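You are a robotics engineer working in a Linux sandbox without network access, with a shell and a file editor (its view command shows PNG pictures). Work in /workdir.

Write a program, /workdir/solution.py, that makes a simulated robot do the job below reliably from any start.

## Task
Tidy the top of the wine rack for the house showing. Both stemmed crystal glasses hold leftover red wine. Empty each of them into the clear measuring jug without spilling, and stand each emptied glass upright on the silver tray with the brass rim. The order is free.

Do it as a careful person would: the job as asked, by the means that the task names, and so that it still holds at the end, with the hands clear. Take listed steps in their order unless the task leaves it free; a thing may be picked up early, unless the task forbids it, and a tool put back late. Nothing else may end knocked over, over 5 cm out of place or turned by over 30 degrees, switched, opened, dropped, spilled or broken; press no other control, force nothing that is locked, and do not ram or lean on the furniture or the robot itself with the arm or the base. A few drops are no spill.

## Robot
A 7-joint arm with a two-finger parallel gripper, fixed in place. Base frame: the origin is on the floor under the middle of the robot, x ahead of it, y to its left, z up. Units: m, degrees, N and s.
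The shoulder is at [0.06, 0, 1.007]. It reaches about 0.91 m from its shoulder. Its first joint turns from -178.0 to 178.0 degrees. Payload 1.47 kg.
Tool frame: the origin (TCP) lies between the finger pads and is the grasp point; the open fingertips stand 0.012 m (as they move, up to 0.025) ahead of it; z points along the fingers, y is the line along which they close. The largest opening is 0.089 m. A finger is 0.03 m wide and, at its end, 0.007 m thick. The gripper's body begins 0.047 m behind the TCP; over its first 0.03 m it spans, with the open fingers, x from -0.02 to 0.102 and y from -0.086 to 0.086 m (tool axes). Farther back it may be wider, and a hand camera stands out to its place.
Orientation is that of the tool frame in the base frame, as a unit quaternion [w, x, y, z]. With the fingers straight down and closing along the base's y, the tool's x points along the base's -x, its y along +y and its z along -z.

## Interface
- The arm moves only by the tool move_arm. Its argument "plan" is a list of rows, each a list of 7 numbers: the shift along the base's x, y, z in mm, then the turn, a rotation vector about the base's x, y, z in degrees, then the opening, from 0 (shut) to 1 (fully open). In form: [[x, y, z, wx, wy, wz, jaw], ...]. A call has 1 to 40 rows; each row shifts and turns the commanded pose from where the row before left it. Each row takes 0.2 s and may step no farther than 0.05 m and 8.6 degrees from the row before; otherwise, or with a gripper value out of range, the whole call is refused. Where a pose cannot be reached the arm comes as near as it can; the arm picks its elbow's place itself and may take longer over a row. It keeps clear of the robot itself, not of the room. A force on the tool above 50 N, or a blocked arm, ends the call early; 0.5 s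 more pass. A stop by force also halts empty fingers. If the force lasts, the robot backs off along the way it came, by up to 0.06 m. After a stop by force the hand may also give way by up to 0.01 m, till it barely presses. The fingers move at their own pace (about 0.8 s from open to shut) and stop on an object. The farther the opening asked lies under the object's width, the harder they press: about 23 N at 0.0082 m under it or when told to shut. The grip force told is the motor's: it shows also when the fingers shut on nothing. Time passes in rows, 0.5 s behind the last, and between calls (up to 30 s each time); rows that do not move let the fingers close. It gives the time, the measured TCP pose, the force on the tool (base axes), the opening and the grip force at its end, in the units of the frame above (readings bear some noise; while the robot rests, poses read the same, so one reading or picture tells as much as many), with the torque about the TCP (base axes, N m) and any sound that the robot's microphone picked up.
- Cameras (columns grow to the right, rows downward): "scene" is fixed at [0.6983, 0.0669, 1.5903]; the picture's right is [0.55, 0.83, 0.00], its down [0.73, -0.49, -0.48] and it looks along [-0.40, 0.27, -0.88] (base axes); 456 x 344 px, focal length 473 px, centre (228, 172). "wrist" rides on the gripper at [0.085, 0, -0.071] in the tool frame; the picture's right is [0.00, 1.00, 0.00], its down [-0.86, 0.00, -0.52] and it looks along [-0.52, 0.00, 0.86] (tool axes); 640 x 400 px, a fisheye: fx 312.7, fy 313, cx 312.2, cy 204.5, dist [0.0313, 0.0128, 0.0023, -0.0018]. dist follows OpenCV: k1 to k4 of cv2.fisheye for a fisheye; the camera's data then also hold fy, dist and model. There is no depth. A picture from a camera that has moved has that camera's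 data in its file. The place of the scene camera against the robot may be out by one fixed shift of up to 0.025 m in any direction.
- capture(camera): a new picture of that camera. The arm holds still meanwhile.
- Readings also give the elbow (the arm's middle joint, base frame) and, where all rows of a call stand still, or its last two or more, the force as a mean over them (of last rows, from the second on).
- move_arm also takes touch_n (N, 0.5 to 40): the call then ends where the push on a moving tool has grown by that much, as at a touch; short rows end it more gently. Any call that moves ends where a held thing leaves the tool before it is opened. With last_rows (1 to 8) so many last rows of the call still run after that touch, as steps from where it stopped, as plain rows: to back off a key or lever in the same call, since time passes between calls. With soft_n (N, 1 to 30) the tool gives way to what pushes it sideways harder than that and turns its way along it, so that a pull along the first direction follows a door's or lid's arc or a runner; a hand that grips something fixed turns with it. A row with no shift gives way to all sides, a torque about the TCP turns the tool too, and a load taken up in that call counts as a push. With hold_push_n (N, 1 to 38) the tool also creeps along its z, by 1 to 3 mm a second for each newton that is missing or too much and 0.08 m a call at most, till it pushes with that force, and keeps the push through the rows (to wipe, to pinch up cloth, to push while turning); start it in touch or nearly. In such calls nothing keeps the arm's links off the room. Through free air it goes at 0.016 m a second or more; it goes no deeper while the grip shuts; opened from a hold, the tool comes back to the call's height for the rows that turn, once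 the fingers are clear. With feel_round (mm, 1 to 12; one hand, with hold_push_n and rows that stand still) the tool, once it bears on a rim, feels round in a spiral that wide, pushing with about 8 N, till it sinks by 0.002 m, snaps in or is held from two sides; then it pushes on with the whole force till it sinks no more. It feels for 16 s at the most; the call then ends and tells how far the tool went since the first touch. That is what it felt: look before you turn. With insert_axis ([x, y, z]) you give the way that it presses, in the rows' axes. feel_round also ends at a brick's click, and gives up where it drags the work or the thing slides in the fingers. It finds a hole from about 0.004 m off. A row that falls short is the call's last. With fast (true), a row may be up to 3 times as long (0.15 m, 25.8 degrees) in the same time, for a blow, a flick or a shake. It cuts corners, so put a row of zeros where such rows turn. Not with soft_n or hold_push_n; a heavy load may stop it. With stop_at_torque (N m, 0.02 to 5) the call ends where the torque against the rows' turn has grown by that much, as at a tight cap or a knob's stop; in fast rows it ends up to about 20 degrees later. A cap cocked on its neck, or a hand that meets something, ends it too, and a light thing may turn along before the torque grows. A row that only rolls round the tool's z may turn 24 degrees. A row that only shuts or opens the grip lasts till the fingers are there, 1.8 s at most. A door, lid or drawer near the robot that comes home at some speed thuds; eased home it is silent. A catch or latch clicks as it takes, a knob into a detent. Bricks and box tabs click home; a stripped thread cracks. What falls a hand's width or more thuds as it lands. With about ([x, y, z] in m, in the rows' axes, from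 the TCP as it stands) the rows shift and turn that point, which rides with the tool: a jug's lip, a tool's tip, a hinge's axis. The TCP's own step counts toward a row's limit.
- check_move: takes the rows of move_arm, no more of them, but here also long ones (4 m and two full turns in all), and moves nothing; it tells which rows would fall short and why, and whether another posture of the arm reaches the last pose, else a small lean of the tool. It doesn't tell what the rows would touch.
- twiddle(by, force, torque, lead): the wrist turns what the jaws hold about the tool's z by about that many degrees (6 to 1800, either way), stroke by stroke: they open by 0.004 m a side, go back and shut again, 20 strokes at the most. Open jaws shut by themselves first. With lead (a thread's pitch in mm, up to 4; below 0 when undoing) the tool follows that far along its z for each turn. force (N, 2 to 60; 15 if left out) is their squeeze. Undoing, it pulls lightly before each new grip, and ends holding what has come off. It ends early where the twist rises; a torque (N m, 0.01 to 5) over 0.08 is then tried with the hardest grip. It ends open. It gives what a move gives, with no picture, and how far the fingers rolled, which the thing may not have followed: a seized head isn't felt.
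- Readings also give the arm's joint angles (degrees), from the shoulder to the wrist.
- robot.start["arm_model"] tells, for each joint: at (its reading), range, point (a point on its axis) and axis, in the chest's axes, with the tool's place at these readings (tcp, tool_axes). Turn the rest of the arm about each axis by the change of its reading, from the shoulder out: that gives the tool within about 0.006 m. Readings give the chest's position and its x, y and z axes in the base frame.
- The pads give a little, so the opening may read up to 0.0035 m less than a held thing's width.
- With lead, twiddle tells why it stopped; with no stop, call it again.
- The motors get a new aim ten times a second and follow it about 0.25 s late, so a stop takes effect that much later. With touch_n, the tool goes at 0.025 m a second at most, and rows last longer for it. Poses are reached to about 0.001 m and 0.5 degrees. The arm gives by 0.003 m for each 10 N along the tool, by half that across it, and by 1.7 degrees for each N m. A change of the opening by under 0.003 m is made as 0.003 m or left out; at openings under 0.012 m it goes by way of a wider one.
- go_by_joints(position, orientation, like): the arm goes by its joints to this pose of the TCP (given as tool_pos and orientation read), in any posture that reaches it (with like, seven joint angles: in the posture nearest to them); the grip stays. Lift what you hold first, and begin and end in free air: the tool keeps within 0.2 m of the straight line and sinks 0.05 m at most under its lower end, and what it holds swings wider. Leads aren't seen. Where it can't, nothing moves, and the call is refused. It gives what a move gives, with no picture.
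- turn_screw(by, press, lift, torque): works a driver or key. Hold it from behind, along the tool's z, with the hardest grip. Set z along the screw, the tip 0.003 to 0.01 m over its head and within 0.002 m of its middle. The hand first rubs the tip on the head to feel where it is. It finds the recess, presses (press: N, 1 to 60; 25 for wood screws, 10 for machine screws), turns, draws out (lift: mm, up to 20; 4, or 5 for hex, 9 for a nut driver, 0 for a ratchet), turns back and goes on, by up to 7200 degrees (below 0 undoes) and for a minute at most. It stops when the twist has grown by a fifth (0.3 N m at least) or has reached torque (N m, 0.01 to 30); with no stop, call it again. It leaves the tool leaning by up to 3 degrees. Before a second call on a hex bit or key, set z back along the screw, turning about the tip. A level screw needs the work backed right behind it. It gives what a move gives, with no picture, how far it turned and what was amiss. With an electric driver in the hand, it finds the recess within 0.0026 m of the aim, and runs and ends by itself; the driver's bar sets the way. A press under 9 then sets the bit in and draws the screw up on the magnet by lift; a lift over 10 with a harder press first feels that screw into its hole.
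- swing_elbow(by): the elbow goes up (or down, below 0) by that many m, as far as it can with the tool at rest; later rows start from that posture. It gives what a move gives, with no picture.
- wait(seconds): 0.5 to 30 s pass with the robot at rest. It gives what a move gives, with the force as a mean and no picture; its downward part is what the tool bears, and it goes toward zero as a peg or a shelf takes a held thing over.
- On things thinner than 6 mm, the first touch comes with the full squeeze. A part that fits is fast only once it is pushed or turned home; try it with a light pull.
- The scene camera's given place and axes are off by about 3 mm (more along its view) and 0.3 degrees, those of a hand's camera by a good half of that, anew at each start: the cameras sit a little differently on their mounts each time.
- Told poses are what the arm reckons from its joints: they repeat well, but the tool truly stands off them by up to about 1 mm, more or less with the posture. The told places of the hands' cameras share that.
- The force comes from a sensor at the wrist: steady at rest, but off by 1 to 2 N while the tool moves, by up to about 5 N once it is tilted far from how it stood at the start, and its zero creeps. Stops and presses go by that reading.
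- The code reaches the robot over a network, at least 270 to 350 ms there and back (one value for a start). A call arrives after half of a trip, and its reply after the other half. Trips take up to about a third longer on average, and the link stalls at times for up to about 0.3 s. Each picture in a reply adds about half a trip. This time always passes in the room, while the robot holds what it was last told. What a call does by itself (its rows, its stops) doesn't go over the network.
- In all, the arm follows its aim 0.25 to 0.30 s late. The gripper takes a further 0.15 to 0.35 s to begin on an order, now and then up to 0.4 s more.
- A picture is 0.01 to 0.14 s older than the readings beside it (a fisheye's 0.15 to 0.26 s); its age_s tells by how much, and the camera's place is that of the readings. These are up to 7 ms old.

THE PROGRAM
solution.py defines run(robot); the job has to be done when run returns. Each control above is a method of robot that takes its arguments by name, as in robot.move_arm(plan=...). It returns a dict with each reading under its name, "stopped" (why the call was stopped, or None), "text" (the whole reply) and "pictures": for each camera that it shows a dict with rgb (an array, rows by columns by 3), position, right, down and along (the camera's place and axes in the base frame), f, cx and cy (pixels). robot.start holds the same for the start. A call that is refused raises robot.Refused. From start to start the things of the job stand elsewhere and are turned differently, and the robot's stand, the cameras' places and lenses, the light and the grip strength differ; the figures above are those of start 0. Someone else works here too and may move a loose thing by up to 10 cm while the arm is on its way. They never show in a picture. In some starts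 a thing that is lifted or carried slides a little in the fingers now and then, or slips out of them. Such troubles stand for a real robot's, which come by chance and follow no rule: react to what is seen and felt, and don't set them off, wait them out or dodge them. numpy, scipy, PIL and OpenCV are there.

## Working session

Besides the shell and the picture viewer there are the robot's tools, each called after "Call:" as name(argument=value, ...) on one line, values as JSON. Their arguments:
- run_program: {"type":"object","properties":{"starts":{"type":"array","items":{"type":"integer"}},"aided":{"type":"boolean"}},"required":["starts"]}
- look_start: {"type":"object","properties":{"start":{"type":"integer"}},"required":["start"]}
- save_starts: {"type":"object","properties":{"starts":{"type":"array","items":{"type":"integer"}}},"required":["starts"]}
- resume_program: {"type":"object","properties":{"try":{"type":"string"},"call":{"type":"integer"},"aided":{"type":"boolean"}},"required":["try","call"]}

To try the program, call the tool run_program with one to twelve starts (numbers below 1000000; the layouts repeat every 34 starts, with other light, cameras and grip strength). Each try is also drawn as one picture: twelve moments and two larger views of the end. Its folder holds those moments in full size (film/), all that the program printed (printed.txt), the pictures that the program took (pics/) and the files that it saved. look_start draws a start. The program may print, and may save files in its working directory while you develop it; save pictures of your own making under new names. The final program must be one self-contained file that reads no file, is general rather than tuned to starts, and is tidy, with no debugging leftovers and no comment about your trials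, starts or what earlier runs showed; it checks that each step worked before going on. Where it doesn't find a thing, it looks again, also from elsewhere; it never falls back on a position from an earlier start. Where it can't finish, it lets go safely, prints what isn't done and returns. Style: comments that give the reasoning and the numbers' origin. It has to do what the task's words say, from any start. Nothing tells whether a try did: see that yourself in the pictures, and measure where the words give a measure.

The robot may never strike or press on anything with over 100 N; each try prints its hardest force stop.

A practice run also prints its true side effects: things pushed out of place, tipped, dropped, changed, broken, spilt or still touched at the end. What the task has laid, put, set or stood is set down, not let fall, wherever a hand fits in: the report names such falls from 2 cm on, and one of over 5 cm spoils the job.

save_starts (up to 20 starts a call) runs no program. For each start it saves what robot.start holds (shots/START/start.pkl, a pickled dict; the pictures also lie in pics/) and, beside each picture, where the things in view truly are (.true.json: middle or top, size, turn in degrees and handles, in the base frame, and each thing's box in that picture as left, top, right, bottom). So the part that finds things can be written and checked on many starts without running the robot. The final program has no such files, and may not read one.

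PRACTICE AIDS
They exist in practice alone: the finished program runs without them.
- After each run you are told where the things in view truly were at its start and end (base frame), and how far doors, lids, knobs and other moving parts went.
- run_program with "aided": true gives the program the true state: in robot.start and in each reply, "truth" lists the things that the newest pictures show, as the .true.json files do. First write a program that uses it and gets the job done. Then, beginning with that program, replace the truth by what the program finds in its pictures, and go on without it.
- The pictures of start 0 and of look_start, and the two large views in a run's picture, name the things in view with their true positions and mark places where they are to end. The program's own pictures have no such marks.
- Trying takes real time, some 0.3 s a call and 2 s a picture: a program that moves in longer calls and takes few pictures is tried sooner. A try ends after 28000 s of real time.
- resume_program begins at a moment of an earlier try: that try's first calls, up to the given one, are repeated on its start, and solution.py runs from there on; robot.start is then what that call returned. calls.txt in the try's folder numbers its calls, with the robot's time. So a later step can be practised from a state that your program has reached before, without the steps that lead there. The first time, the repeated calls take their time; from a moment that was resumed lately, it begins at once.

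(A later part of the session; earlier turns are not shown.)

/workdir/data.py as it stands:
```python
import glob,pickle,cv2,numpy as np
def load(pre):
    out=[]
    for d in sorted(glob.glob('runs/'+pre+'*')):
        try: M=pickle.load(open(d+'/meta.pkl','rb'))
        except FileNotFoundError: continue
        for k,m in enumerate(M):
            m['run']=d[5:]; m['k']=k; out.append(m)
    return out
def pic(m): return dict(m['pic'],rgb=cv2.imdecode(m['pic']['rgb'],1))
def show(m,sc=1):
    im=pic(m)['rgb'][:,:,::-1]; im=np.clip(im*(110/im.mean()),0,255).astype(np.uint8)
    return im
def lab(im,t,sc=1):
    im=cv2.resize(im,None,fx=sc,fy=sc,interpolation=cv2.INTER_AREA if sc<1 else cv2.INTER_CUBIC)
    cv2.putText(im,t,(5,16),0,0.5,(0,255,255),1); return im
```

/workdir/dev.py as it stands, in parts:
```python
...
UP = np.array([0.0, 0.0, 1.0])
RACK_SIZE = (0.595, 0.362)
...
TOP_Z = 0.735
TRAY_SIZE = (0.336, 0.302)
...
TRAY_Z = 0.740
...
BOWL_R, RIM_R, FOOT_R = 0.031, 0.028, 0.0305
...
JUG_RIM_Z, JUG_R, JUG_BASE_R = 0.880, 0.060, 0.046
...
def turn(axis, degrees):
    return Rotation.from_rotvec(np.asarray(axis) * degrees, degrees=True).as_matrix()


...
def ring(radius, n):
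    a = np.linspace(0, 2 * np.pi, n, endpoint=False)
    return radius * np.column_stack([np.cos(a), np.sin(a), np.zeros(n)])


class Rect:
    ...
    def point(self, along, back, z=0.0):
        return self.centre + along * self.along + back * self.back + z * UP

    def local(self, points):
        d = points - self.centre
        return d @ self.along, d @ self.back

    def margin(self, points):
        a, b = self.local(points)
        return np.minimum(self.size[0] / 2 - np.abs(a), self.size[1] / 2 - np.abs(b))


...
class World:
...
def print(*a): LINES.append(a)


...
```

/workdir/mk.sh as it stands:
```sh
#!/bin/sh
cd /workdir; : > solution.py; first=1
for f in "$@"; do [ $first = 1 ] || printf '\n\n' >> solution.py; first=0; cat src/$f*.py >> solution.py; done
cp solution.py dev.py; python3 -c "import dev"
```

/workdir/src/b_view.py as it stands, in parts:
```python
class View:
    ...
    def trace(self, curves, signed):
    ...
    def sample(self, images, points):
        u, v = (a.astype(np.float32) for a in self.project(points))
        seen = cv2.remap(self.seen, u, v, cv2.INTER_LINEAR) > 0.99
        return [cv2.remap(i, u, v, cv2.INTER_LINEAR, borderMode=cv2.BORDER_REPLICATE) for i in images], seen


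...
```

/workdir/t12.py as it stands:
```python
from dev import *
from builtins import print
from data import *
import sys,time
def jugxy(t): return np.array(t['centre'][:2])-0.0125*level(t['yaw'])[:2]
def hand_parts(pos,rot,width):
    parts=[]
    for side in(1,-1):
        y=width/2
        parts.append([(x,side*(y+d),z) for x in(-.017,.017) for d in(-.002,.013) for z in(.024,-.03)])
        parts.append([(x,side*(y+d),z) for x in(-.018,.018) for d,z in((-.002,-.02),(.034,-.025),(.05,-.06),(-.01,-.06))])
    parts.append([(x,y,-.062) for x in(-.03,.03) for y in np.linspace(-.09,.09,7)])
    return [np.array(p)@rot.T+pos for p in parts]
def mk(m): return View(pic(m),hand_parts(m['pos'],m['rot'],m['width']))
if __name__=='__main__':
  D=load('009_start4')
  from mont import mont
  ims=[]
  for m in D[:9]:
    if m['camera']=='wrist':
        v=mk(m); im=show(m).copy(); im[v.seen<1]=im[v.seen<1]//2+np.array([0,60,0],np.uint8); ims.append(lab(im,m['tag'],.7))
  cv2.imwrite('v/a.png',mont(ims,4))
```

View /workdir/v/a.png

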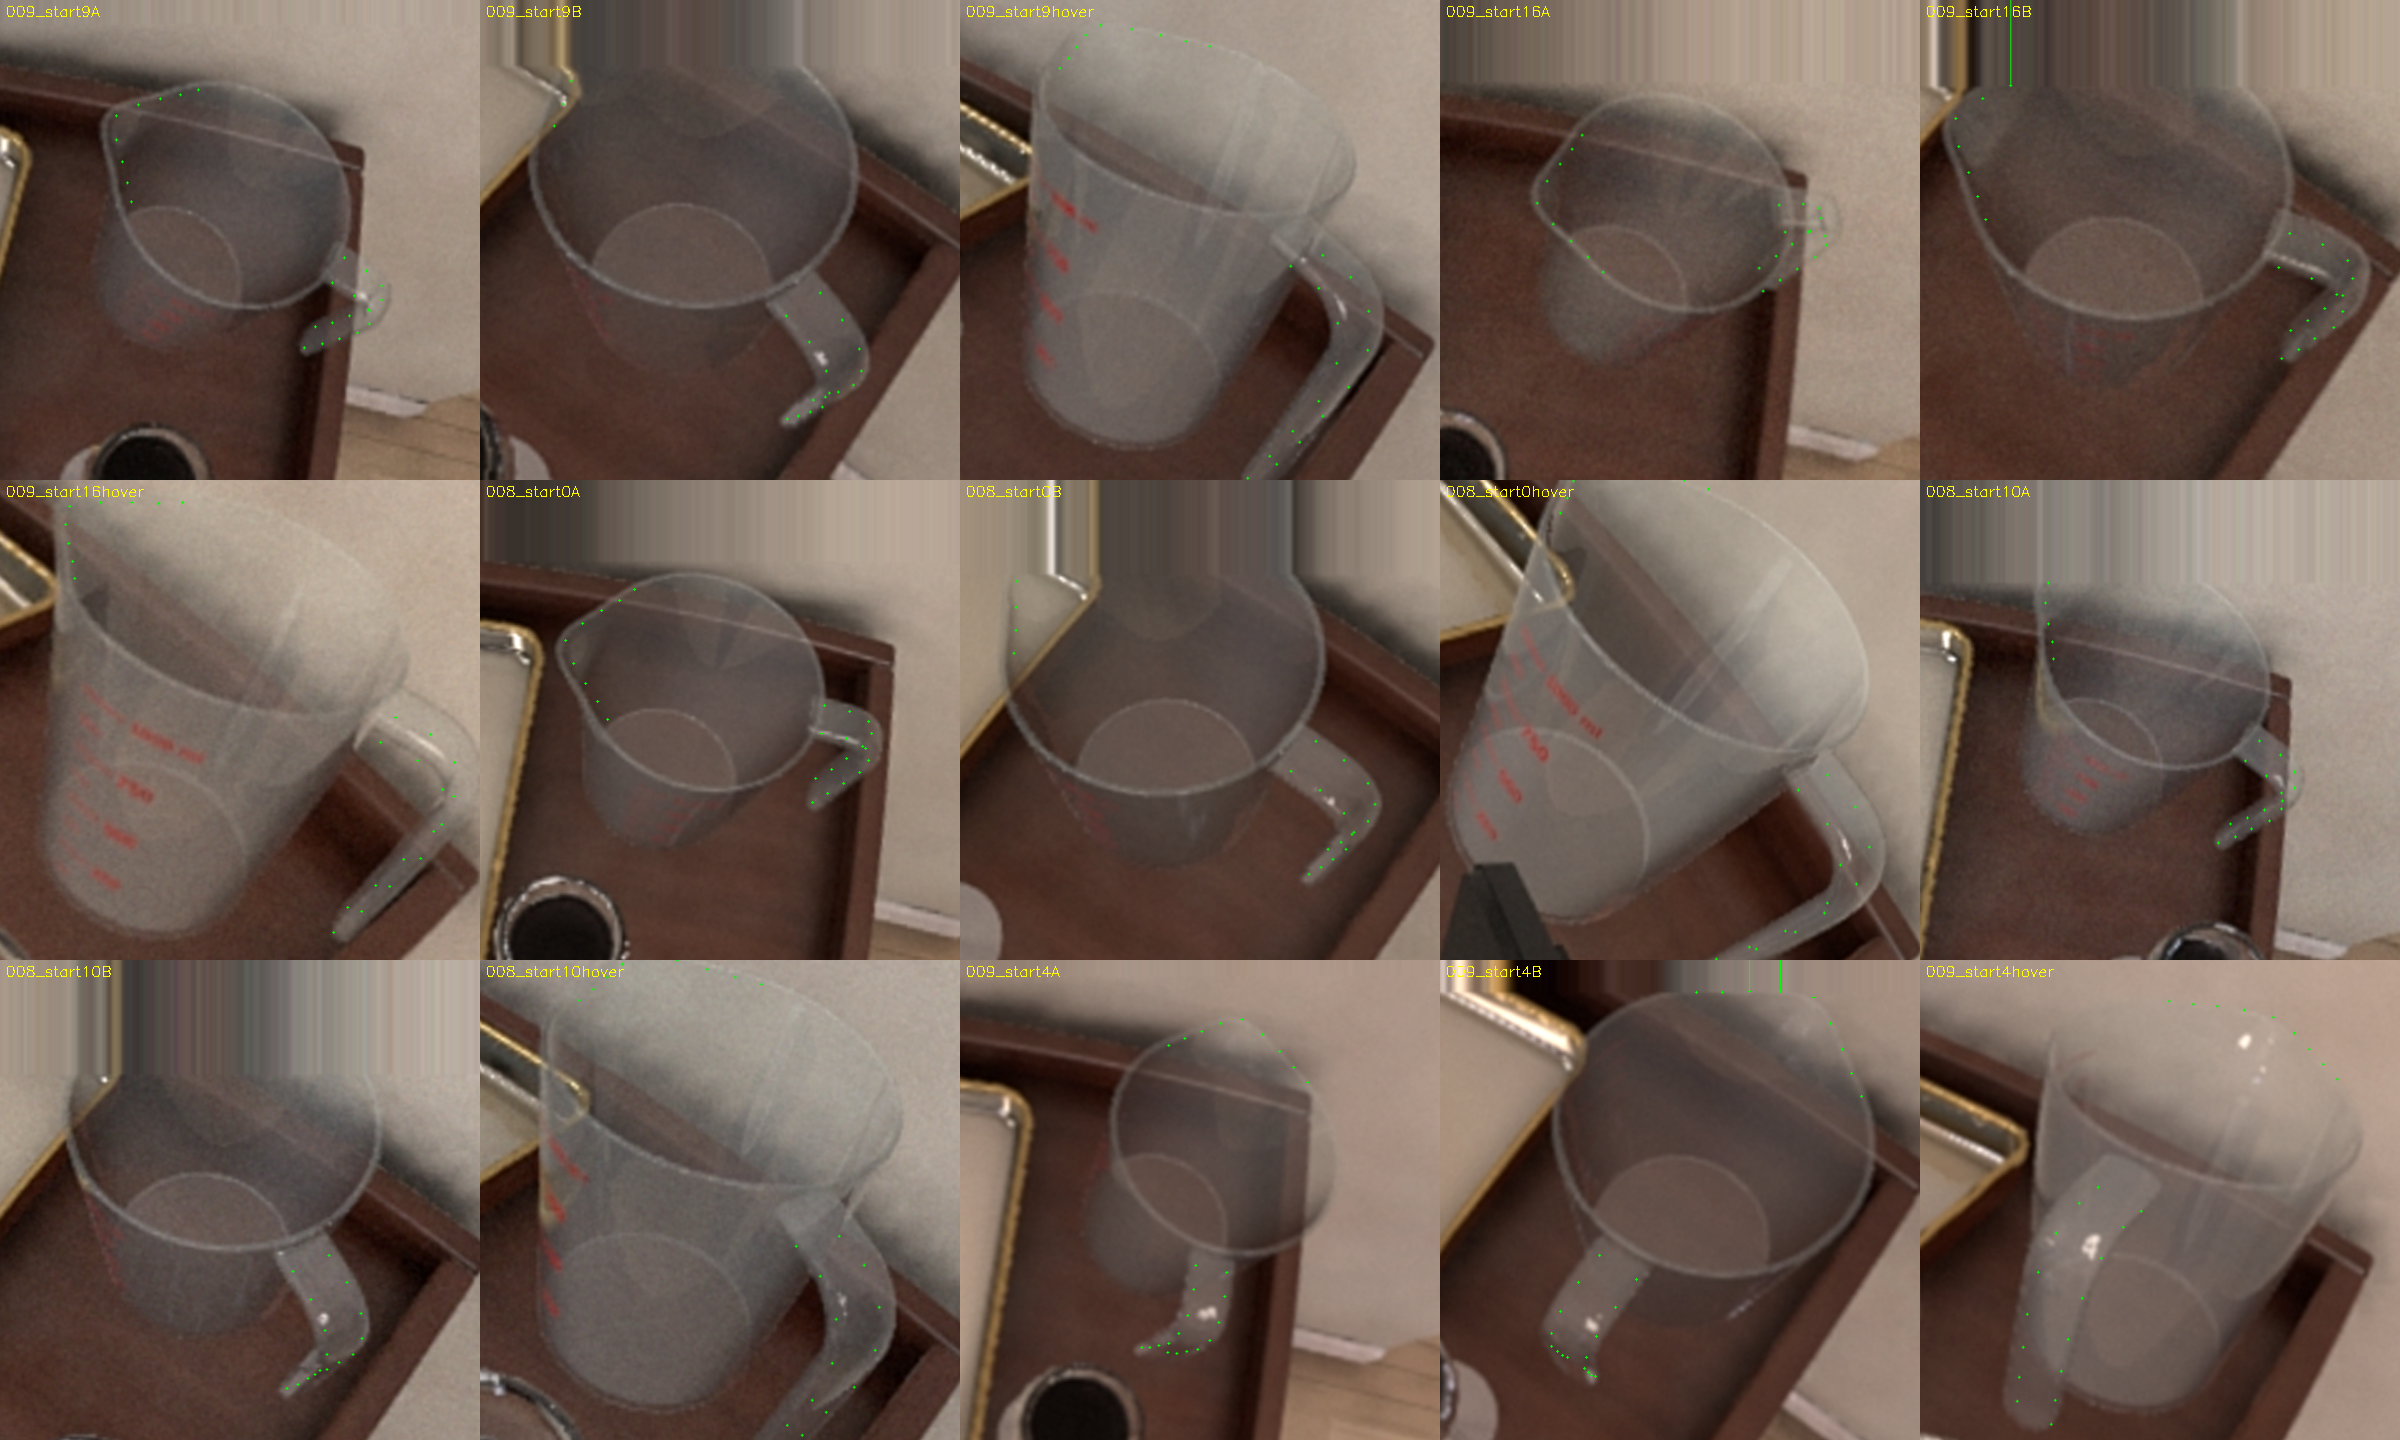

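```bash
cd /workdir && python3 - <<'E'
s=open('src/b_view.py').read()
s=s.replace("import","import")
open('src/b_view.py','w').write(s)
E
cat > src/c_find.py <<'E'
def circles(centres, radius, axes=UP, n=32):
    first = np.cross(axes, [0.6, 0.8, 0.0])
    first /= np.linalg.norm(first, axis=-1, keepdims=True)
    second, round_ = np.cross(axes, first), ring(radius, n)
    return centres[:, None] + round_[:, :1] * first[..., None, :] + round_[:, 1:2] * second[..., None, :]


def climb(score, start, spread, rounds=8):
    chance, best, spread = np.random.default_rng(0), np.array(start, float), np.array(spread, float)
    for _ in range(rounds):
        tries = np.vstack([best, best + spread * chance.standard_normal((300, len(best)))])
        scores = score(tries)
        top = np.argsort(-scores)[:25]
        best, spread = tries[top[0]], (spread + tries[top].std(axis=0)) / 2
    return best, float(scores[top[0]])


def pooled(views, score, feet, height, radius):
    seen = sum(v.sample([], circles(feet + height * UP, radius, n=8))[1].mean(axis=1) for v in views)
    return sum(score(v, feet) for v in views) / np.maximum(seen, 1)


def wine_share(view, feet, axes=UP):
    (light,), seen = view.sample([view.light], circles(feet + 0.088 * axes, 0.008, axes, 8))
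    return (np.clip((0.5 - light) / 0.2, 0, 1) * seen).mean(axis=1)


def glass_score(view, feet):
    rim = view.trace(circles(feet + 0.137 * UP, 0.0262), False)
    foot = view.trace(circles(feet + 0.003 * UP, FOOT_R), True)
    wine = -view.trace(circles(feet + 0.105 * UP, 0.025), True)
    return rim + np.maximum(foot, 0) + np.maximum(wine, 0) * wine_share(view, feet)


def jug_score(view, feet):
    rim = view.trace(circles(feet + 0.144 * UP, 0.0575, n=48), False)
    rim -= view.trace(circles(feet + 0.144 * UP, 0.055, n=48), True) / 2
    return rim + np.abs(view.trace(circles(feet + 0.013 * UP, 0.048, n=48), True))


def standing_places(world, radius):
    a, b = (np.arange(-half, half, 0.003) for half in np.array(RACK_SIZE) / 2 - radius - 0.008)
    places = world.rack.point(*(m.reshape(-1, 1) for m in np.meshgrid(a, b)))
    places[:, 2] = np.where(world.tray.margin(places) > 0, TRAY_Z, TOP_Z)
    return places


def best_place(score, places):
    start = places[np.argmax(score(places))]
    return climb(score, start, [0.002, 0.002, 0], rounds=2)


def find_jug(views, places):
    return best_place(lambda feet: pooled(views, jug_score, feet, 0.144, JUG_R), places)


def handle_scores(views, foot):
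    headings = np.arange(0, 360, 4)
    turns = np.array([turn(UP, h).T for h in headings])
    bar = [(r, -0.0105, 0.129) for r in np.linspace(0.064, 0.09, 8)]
    bar += [(r, 0.0105, 0.129) for r in np.linspace(0.09, 0.064, 8)]
    spout = [(-0.073 + 0.75 * abs(s), s, 0.144) for s in np.linspace(0.034, -0.034, 18)]
    score = sum(v.trace(foot + np.array(bar) @ turns, True) + v.trace(foot + np.array(spout) @ turns, False) for v in views)
    return headings, score / len(views)
E
./mk.sh a_ b_ c_ d_ e_ f_; python3 - <<'E'
s=open('t12.py').read().replace("for z in(.024,-.03)","for z in(.019,-.03)")
open('t12.py','w').write(s)
E
cat > t19.py <<'E'
from t12 import *
from multiprocessing import Pool
D=load('008')+load('009')+load('010')
def job(i):
    mA,mB=D[i],D[i+2]
    if mB['tag']!='B': return ''
    T=mB['truth']+[t for t in mA['truth'] if not any(np.allclose(t.get('centre',[0]*3),u.get('centre',[1]*3)) for u in mB['truth'])]
    if any(t['tilt']>3 for t in T if 'glass' in t['name']): return ''
    w=World(); w.rack=Rect(mB['rack'][0],mB['rack'][1],RACK_SIZE); tt=[t for t in mA['truth'] if 'tray' in t['name']][0]
    w.tray=Rect(tt.get('top',tt.get('centre')),tt['yaw'],TRAY_SIZE)
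    V=[mk(mA),mk(mB)]
    P=standing_places(w,JUG_BASE_R); tj=[t for t in T if 'jug' in t['name']][0]
    S=pooled(V,jug_score,P,0.144,JUG_R); j,s=climb(lambda f:pooled(V,jug_score,f,0.144,JUG_R),P[S.argmax()],[.002,.002,0],2)
    f=S[np.linalg.norm(P-j,axis=1)>0.02].max()
    H,hs=handle_scores(V,j); dh=(H-tj['yaw']+180)%360-180
    o='%-12s %2d jug %.2f f%.2f e%.1f | h %4d %.2f f%.2f |'%(mA['run'],mA['k'],s,f,1e3*np.linalg.norm(j[:2]-jugxy(tj)),dh[hs.argmax()],hs.max(),hs[abs(dh)>25].max())
    P=standing_places(w,FOOT_R); P=P[np.linalg.norm((P-j)[:,:2],axis=1)>0.08]
    sc=lambda f:pooled(V,glass_score,f,0.137,RIM_R)
    S=sc(P); G=np.array([t['centre'][:2] for t in T if 'glass' in t['name']])
    for k in range(3):
        g,s=climb(sc,P[S.argmax()],[.002,.002,0],2); S[np.linalg.norm((P-g)[:,:2],axis=1)<0.055]=0
        o+=' %.2f'%s+(' e%.1f w%.2f%s;'%(1e3*np.linalg.norm(G-g[:2],axis=1).min(),pooled(V,wine_share,g[None],0.09,0.008)[0],'T' if g[2]>0.737 else ' ') if k<2 else '')
    return o
if __name__=='__main__':
    cv2.setNumThreads(1)
    for o in Pool(2).map(job,[i for i,m in enumerate(D[:-2]) if m['tag']=='A']):
        if o: print(o)
E
time python3 t19.py
```

```text
multiprocessing.pool.RemoteTraceback: 
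"""
Traceback (most recent call last):
  File "/workdir/t19.py", line 9, in job
    w=World(); w.rack=Rect(mB['rack'][0],mB['rack'][1],RACK_SIZE); tt=[t for t in mA['truth'] if 'tray' in t['name']][0]
                                                                      ~~~~~~~~~~~~~~~~~~~~~~~~~~~~~~~~~~~~~~~~~~~~~~~^^^
IndexError: list index out of range
"""

The above exception was the direct cause of the following exception:

Traceback (most recent call last):
  File "/workdir/t19.py", line 26, in <module>
    for o in Pool(2).map(job,[i for i,m in enumerate(D[:-2]) if m['tag']=='A']):
             ~~~~~~~~~~~^^^^^^^^^^^^^^^^^^^^^^^^^^^^^^^^^^^^^^^^^^^^^^^^^^^^^^^
IndexError: list index out of range

real	0m39.160s
user	1m2.632s
sys	0m9.117s
```

```bash
cd /workdir && sed -i "s/tt=\[t for t in mA\['truth'\] if 'tray' in t\['name'\]\]\[0\]/tt=[t for m in D if m['run']==mA['run'] for t in m['truth'] if 'tray' in t['name']][0]/" t19.py && time python3 t19.py
```

```text
008_start0    0 jug 1.34 f0.60 e5.4 | h    3 1.09 f0.51 | 1.91 e3.4 w1.00 ; 1.71 e1.5 w1.00 ; 0.78
008_start0   13 jug 1.61 f0.61 e4.2 | h    3 1.09 f0.45 | 1.81 e0.9 w0.98 ; 1.55 e1.5 w0.00T; 0.90
008_start0   26 jug 1.69 f0.61 e4.2 | h    3 1.06 f0.49 | 1.41 e2.1 w0.00T; 1.17 e2.2 w0.00T; 0.91
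008_start10   0 jug 1.48 f0.67 e4.4 | h    3 0.64 f0.41 | 1.81 e3.8 w0.97 ; 1.77 e2.1 w0.94 ; 1.02
008_start10  13 jug 1.62 f0.67 e4.0 | h    3 0.76 f0.40 | 1.73 e3.7 w0.94 ; 1.68 e3.0 w0.00T; 0.87
008_start10  26 jug 1.78 f0.65 e3.7 | h    3 0.75 f0.40 | 1.41 e2.5 w0.00T; 1.30 e3.7 w0.00T; 0.82
008_start12   0 jug 1.26 f0.71 e3.5 | h   -2 1.04 f0.57 | 1.82 e3.0 w1.00 ; 1.61 e3.8 w1.00 ; 1.05
008_start12  13 jug 1.53 f0.71 e3.1 | h   -2 1.08 f0.51 | 1.68 e2.6 w0.96 ; 1.61 e2.8 w0.00T; 1.11
008_start12  26 jug 1.55 f0.70 e2.4 | h   -2 1.12 f0.47 | 1.55 e2.6 w0.00T; 1.27 e2.3 w0.00T; 1.01
008_start14   0 jug 1.31 f0.59 e0.8 | h   -1 0.81 f0.48 | 2.07 e2.4 w1.00 ; 1.83 e1.6 w0.92 ; 0.81
008_start14  13 jug 1.77 f0.56 e1.3 | h   -1 0.81 f0.45 | 1.79 e1.4 w0.88 ; 1.56 e0.3 w0.00T; 0.87
008_start14  26 jug 1.72 f0.54 e2.0 | h   -1 0.77 f0.46 | 1.40 e1.8 w0.00T; 1.15 e1.0 w0.00T; 0.84
008_start2    0 jug 1.33 f0.85 e1.7 | h   -1 0.92 f0.51 | 1.91 e3.8 w0.99 ; 1.71 e3.2 w1.00 ; 1.02
008_start7    0 jug 1.25 f0.64 e2.5 | h    3 0.94 f0.56 | 1.99 e0.9 w1.00 ; 1.78 e3.7 w1.00 ; 0.99
008_start7   13 jug 1.65 f0.62 e2.4 | h    3 1.04 f0.58 | 1.76 e3.7 w1.00 ; 1.44 e2.0 w0.00T; 0.99
008_start7   26 jug 1.65 f0.61 e2.6 | h    3 1.01 f0.58 | 1.39 e2.8 w0.00T; 1.13 e1.8 w0.00T; 0.98
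009_start1    0 jug 1.28 f0.59 e3.1 | h   -1 0.81 f0.47 | 1.87 e2.6 w1.00 ; 1.85 e5.2 w1.00 ; 0.72
009_start1   13 jug 1.64 f0.61 e3.1 | h   -1 0.80 f0.47 | 1.87 e5.4 w1.00 ; 1.60 e2.8 w0.00T; 0.83
009_start1   26 jug 1.65 f0.58 e4.0 | h   -1 0.77 f0.51 | 1.59 e3.1 w0.00T; 1.37 e2.1 w0.00T; 0.82
009_start11   0 jug 1.41 f0.73 e2.9 | h   -1 0.92 f0.53 | 2.21 e3.5 w1.00 ; 2.02 e4.6 w1.00 ; 0.98
009_start11  13 jug 1.47 f0.77 e3.0 | h   -1 0.98 f0.55 | 1.99 e4.7 w1.00 ; 1.34 e1.1 w0.00T; 1.07
009_start11  26 jug 1.59 f0.78 e2.7 | h   -1 1.02 f0.54 | 1.39 e3.5 w0.00T; 1.25 e2.4 w0.00T; 1.08
009_start13   0 jug 1.44 f0.77 e4.3 | h    0 0.82 f0.42 | 1.84 e4.7 w0.97 ; 1.82 e3.8 w1.00 ; 1.10
009_start13  13 jug 1.57 f0.62 e3.9 | h    0 0.81 f0.42 | 1.80 e4.5 w0.96 ; 1.62 e1.2 w0.00T; 1.04
009_start13  26 jug 1.61 f0.64 e4.1 | h    0 0.81 f0.42 | 1.68 e2.4 w0.00T; 1.37 e1.8 w0.00T; 1.08
009_start15   0 jug 1.42 f0.79 e1.6 | h   -1 0.90 f0.65 | 1.99 e2.5 w1.00 ; 1.98 e1.6 w0.91 ; 1.05
009_start15  13 jug 1.58 f0.73 e1.9 | h   -1 0.94 f0.65 | 2.02 e5.9 w0.00T; 1.90 e1.8 w1.00 ; 1.11
009_start15  26 jug 1.58 f0.86 e2.7 | h   -1 0.95 f0.67 | 1.99 e6.2 w0.00T; 1.36 e2.1 w0.00T; 1.14
009_start16   0 jug 1.31 f0.68 e2.7 | h    2 0.72 f0.45 | 1.84 e2.0 w0.97 ; 1.75 e0.8 w0.84 ; 1.00
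009_start16  13 jug 1.52 f0.65 e1.7 | h    2 0.78 f0.48 | 1.78 e0.5 w0.84 ; 1.46 e1.2 w0.00T; 0.94
009_start16  26 jug 1.54 f0.65 e2.1 | h    2 0.80 f0.52 | 1.45 e0.5 w0.00T; 1.35 e1.1 w0.00T; 0.88
009_start2    0 jug 1.34 f0.83 e1.9 | h   -1 0.95 f0.53 | 1.93 e3.8 w1.00 ; 1.76 e2.6 w1.00 ; 1.03
009_start3    0 jug 1.32 f0.78 e5.0 | h   -1 0.74 f0.57 | 2.15 e3.6 w0.98 ; 2.05 e5.7 w1.00 ; 0.99
009_start4    0 jug 1.38 f0.80 e1.2 | h   -1 0.88 f0.48 | 2.02 e0.9 w1.00 ; 1.95 e0.6 w1.00 ; 1.09
009_start4   13 jug 1.64 f0.72 e1.2 | h   -1 0.87 f0.51 | 2.02 e1.1 w1.00 ; 1.38 e4.1 w0.00T; 0.99
009_start4   26 jug 1.63 f0.74 e1.4 | h   -1 0.80 f0.53 | 1.43 e2.2 w0.00T; 1.23 e4.9 w0.00T; 1.02
009_start5    0 jug 1.45 f0.66 e1.9 | h   -3 0.54 f0.43 | 1.88 e1.3 w1.00 ; 1.86 e2.1 w1.00 ; 1.06
009_start5   13 jug 1.30 f0.71 e2.8 | h    1 0.66 f0.45 | 1.93 e2.4 w1.00 ; 1.60 e2.1 w0.00T; 0.93
009_start5   26 jug 1.32 f0.71 e3.5 | h    1 0.58 f0.46 | 1.73 e2.0 w0.00T; 1.22 e2.7 w0.00T; 1.04
009_start6    0 jug 1.19 f0.66 e0.7 | h   -1 0.92 f0.51 | 1.86 e1.1 w1.00 ; 1.80 e1.3 w1.00 ; 1.05
009_start6   13 jug 1.44 f0.69 e0.6 | h   -1 0.93 f0.54 | 1.77 e1.7 w1.00 ; 1.73 e1.9 w0.00T; 1.01
009_start6   26 jug 1.46 f0.63 e1.1 | h   -1 0.95 f0.50 | 1.49 e2.3 w0.00T; 1.34 e0.2 w0.00T; 1.00
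009_start8    0 jug 1.19 f0.67 e2.9 | h   -1 0.86 f0.47 | 1.93 e2.9 w1.00 ; 1.83 e4.2 w1.00 ; 1.09
009_start8   13 jug 1.45 f0.76 e3.7 | h   -1 0.74 f0.52 | 1.83 e5.1 w0.00T; 1.83 e5.4 w1.00 ; 1.02
009_start8   26 jug 1.54 f0.79 e3.2 | h   -1 0.83 f0.48 | 1.81 e5.2 w0.00T; 1.25 e4.4 w0.00T; 0.97
009_start9    0 jug 1.40 f0.69 e5.7 | h    5 0.65 f0.52 | 1.92 e2.5 w1.14 ; 1.80 e4.0 w1.00 ; 0.97
009_start9   13 jug 1.63 f0.62 e5.4 | h    5 0.56 f0.52 | 1.78 e3.1 w1.00 ; 1.47 e3.5 w0.00T; 0.94
009_start9   26 jug 1.68 f0.60 e4.8 | h    1 0.61 f0.53 | 1.35 e1.9 w0.02T; 1.20 e2.8 w0.00T; 0.95
010_start0    0 jug 1.36 f0.59 e5.5 | h    3 1.09 f0.54 | 1.84 e4.3 w1.00 ; 1.74 e1.7 w1.00 ; 0.80
010_start0   13 jug 1.66 f0.61 e4.4 | h    3 1.12 f0.48 | 1.80 e1.4 w1.00 ; 1.69 e2.9 w0.00T; 0.89
010_start0   26 jug 1.70 f0.60 e3.9 | h    3 1.03 f0.46 | 1.72 e4.1 w0.00T; 1.38 e3.8 w0.00T; 0.87
010_start1    0 jug 1.23 f0.56 e3.2 | h   -1 0.80 f0.47 | 1.86 e2.5 w1.00 ; 1.83 e5.5 w0.99 ; 0.75
010_start1   13 jug 1.51 f0.54 e3.3 | h    0 0.73 f0.42 | 1.88 e5.4 w1.00 ; 1.42 e2.5 w0.00T; 0.82
010_start1   26 jug 1.67 f0.52 e3.2 | h    0 0.69 f0.46 | 2.20 e2.3 w0.00T; 1.54 e2.6 w0.00T; 0.80
010_start10   0 jug 1.48 f0.64 e4.1 | h    3 0.71 f0.38 | 1.79 e3.8 w0.96 ; 1.73 e2.3 w0.91 ; 0.99
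010_start10  13 jug 1.61 f0.65 e4.0 | h    3 0.77 f0.40 | 1.79 e3.3 w0.96 ; 1.79 e2.7 w0.00T; 0.88
010_start10  26 jug 1.77 f0.62 e3.7 | h    3 0.72 f0.42 | 1.37 e2.8 w0.00T; 1.29 e3.0 w0.00T; 0.88
010_start11   0 jug 1.42 f0.74 e2.8 | h   -1 0.94 f0.52 | 2.12 e3.2 w1.00 ; 2.00 e4.4 w1.00 ; 0.93
010_start2    0 jug 1.34 f0.81 e2.7 | h   -1 0.91 f0.55 | 1.96 e3.7 w1.00 ; 1.70 e3.7 w1.00 ; 0.97
010_start2   13 jug 1.50 f0.76 e3.4 | h   -1 0.90 f0.57 | 1.66 e2.4 w1.00 ; 1.26 e2.2 w0.00T; 1.04
010_start2   26 jug 1.50 f0.80 e3.3 | h   -1 0.87 f0.58 | 1.45 e2.4 w0.00T; 1.27 e1.5 w0.00T; 1.07
010_start3    0 jug 1.30 f0.75 e4.0 | h   -1 0.91 f0.59 | 2.21 e3.7 w0.95 ; 2.03 e5.5 w1.00 ; 0.98
010_start3   13 jug 1.44 f0.77 e4.0 | h   -1 0.94 f0.55 | 2.40 e2.7 w0.00T; 1.95 e5.5 w1.00 ; 1.05
010_start3   26 jug 1.52 f0.70 e4.4 | h   -1 0.93 f0.59 | 2.14 e2.8 w0.00T; 1.46 e4.4 w0.00T; 1.07
010_start5    0 jug 1.46 f0.67 e1.8 | h   -3 0.58 f0.47 | 1.88 e1.4 w1.00 ; 1.81 e2.4 w1.00 ; 1.01
010_start5   13 jug 1.28 f0.77 e2.5 | h    1 0.68 f0.49 | 1.86 e2.3 w1.00 ; 1.60 e2.8 w0.00T; 1.09
010_start5   27 jug 1.30 f0.66 e3.6 | h    0 0.75 f0.48 | 1.60 e2.5 w0.00T; 1.35 e3.1 w0.00T; 1.07
010_start6    0 jug 1.17 f0.68 e0.8 | h   -1 0.94 f0.52 | 1.90 e1.4 w1.00 ; 1.82 e1.3 w1.00 ; 1.04
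010_start6   13 jug 1.43 f0.67 e0.6 | h   -1 0.95 f0.51 | 1.86 e1.9 w0.00T; 1.77 e1.1 w1.00 ; 1.03
010_start6   26 jug 1.51 f0.74 e1.1 | h   -1 0.97 f0.52 | 1.91 e2.5 w0.00T; 1.24 e0.4 w0.00T; 0.98
real	0m42.319s
user	1m11.302s
sys	0m10.466s
```

```bash
cd /workdir && python3 - <<'E'
s=open('src/c_find.py').read()
s=s.replace("""    wine = -view.trace(circles(feet + 0.105 * UP, 0.025), True)
    return rim + np.maximum(foot, 0) + np.maximum(wine, 0) * wine_share(view, feet)
""","""    wine = -view.trace(circles(feet + 0.105 * UP, 0.025), True)
    bottom = view.trace(circles(feet + 0.066 * UP, 0.019), True)
    return rim + np.maximum(foot, 0) + np.maximum(np.maximum(wine, bottom) * 0, 0) + np.maximum(np.maximum(wine, 0) * wine_share(view, feet), bottom * 0.5)
""")
open('src/c_find.py','w').write(s)
E
./mk.sh a_ b_ c_ d_ e_ f_
cat > t20.py <<'E'
from t12 import *
from multiprocessing import Pool
D=load('008')+load('009')+load('010')
def feats(v,f):
    return [v.trace(circles(f+0.137*UP,0.0262),False),v.trace(circles(f+0.003*UP,FOOT_R),True),-v.trace(circles(f+0.105*UP,0.025),True),v.trace(circles(f+0.066*UP,0.019),True),wine_share(v,f),
      v.trace(circles(f+0.137*UP,0.0235),True),-v.trace(circles(f+0.137*UP,0.0295),True), v.trace(circles(f+0.003*UP,FOOT_R),False),v.trace(circles(f+0.137*UP,0.036),False),v.sample([v.light],circles(f+0.088*UP,0.008,n=8))[0][0].mean(1)]
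def job(i):
    m=D[i]; T=m['truth']
    if any(t['tilt']>3 for t in T if 'glass' in t['name']): return []
    w=World(); w.rack=Rect(m['rack'][0],m['rack'][1],RACK_SIZE); tt=[t for n in D if n['run']==m['run'] for t in n['truth'] if 'tray' in t['name']][0]
    w.tray=Rect(tt.get('top',tt.get('centre')),tt['yaw'],TRAY_SIZE)
    tj=[t for n in D if n['run']==m['run'] for t in n['truth'] if 'jug' in t['name']][0]
    v=mk(m); P=standing_places(w,FOOT_R); P=P[np.linalg.norm(P[:,:2]-jugxy(tj),axis=1)>0.08]
    S=glass_score(v,P); G=np.array([t['centre'][:2] for t in T if 'glass' in t['name']]); out=[]
    if len(G)<2: return []
    for k in range(5):
        g=P[S.argmax()]; s=S.max(); S[np.linalg.norm((P-g)[:,:2],axis=1)<0.04]=0
        d=np.linalg.norm(G-g[:2],axis=1).min()
        out.append((m['tag'],'F' if d>0.012 else 'E' if g[2]>0.737 else 'W',s,[float(x[0]) for x in feats(v,g[None])],m['run'],m['k'],w.rack.local(g)))
    return out
if __name__=='__main__':
    cv2.setNumThreads(1)
    R=sum(Pool(2).map(job,[i for i,m in enumerate(D) if m['tag'] in('A','B','hover','left')]),[])
    pickle.dump(R,open('v/feats.pkl','wb'))
    np.set_printoptions(precision=2,suppress=True,linewidth=150)
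    print('score rim foot wine bottom share inner outer footline rimline36 light')
    for tag in('A','B','hover','left'):
        for c in 'WEF':
            a=np.array([[r[2]]+r[3] for r in R if r[0]==tag and r[1]==c])
            if len(a): print(tag,c,len(a)); print(np.percentile(a,[2,50,98],axis=0))
E
time python3 t20.py
```

```text
score rim foot wine bottom share inner outer footline rimline36 light
A W 74
[[ 1.14  0.31 -0.53  0.36 -0.6   0.54 -0.82 -0.33  0.29 -0.05  0.09]
 [ 1.73  0.64  0.4   0.84 -0.37  1.   -0.34  0.21  0.39  0.09  0.12]
 [ 2.14  0.76  0.83  0.96 -0.08  1.    0.04  0.54  0.62  0.29  0.33]]
A E 66
[[ 1.13  0.38  0.4  -0.47 -0.16  0.    0.08 -0.22  0.17 -0.12  1.1 ]
 [ 1.33  0.61  0.74 -0.22 -0.    0.    0.5   0.35  0.57  0.11  1.23]
 [ 1.58  0.84  0.9   0.14  0.25  0.    0.82  0.91  0.8   0.23  1.5 ]]
A F 210
[[ 0.72 -0.11  0.21 -0.46 -0.42  0.   -0.36 -0.33 -0.02 -0.13  0.11]
 [ 0.84  0.13  0.39  0.29  0.14  0.96  0.19 -0.09  0.23  0.    0.23]
 [ 1.    0.3   0.63  0.63  0.45  1.    0.46  0.36  0.48  0.29  1.41]]
B W 74
[[ 1.48  0.57 -0.39  0.43 -0.43  0.72 -0.6  -0.28  0.21 -0.1   0.1 ]
 [ 1.79  0.67  0.47  0.69 -0.27  1.   -0.06  0.23  0.38  0.02  0.14]
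 [ 2.12  0.77  0.78  0.94 -0.05  1.    0.11  0.63  0.68  0.19  0.28]]
B E 42
[[ 0.79  0.    0.43 -0.39 -0.21  0.   -0.38 -0.21  0.09 -0.11  0.89]
 [ 1.29  0.53  0.76 -0.06 -0.02  0.    0.32  0.18  0.61  0.05  1.11]
 [ 1.61  0.77  0.87  0.52  0.26  0.    0.73  0.61  0.76  0.23  1.3 ]]
B F 234
[[ 0.61 -0.07  0.13 -0.45 -0.49  0.   -0.69 -0.34 -0.14 -0.16  0.09]
 [ 0.79  0.18  0.32  0.34  0.17  0.93  0.01  0.06  0.16  0.08  0.24]
 [ 1.31  0.42  0.55  0.66  0.48  1.    0.45  0.53  0.34  0.25  1.07]]
hover W 74
[[ 1.12  0.55  0.16  0.32 -0.36  0.14 -0.42 -0.2   0.08 -0.12  0.11]
 [ 1.59  0.71  0.45  0.51 -0.08  1.    0.05  0.21  0.28  0.01  0.15]
 [ 1.92  0.83  0.85  0.75  0.31  1.    0.43  0.61  0.73  0.27  0.54]]
hover E 22
[[ 0.89  0.34  0.34 -0.1  -0.46  0.   -0.24  0.08  0.16 -0.07  0.91]
 [ 1.21  0.52  0.73  0.13 -0.07  0.    0.4   0.34  0.52  0.14  1.  ]
 [ 1.51  0.68  0.86  0.43  0.1   0.    0.7   0.61  0.73  0.27  1.15]]
hover F 144
[[ 0.52 -0.   -0.04 -0.29 -0.34  0.   -0.56 -0.34 -0.06 -0.04  0.14]
 [ 0.75  0.14  0.34  0.28  0.12  0.64  0.07 -0.07  0.15  0.07  0.4 ]
 [ 0.93  0.5   0.67  0.56  0.49  1.    0.35  0.58  0.43  0.31  1.22]]
left E 64
[[ 0.65  0.43  0.05 -0.48 -0.09  0.   -0.1  -0.19  0.11 -0.15  0.87]
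 [ 1.2   0.69  0.28 -0.29  0.34  0.    0.28  0.25  0.25  0.03  1.23]
 [ 1.56  0.89  0.91 -0.05  0.65  0.    0.58  0.62  0.83  0.18  1.44]]
left F 156
[[ 0.39 -0.07  0.   -0.24 -0.57  0.   -0.28 -0.26 -0.14 -0.11  0.08]
 [ 0.59  0.08  0.26  0.36  0.    0.94  0.1  -0.06  0.11 -0.    0.21]
 [ 0.98  0.24  0.48  0.65  0.43  1.    0.28  0.31  0.3   0.15  0.99]]
real	0m36.260s
user	1m0.924s
sys	0m8.475s
```

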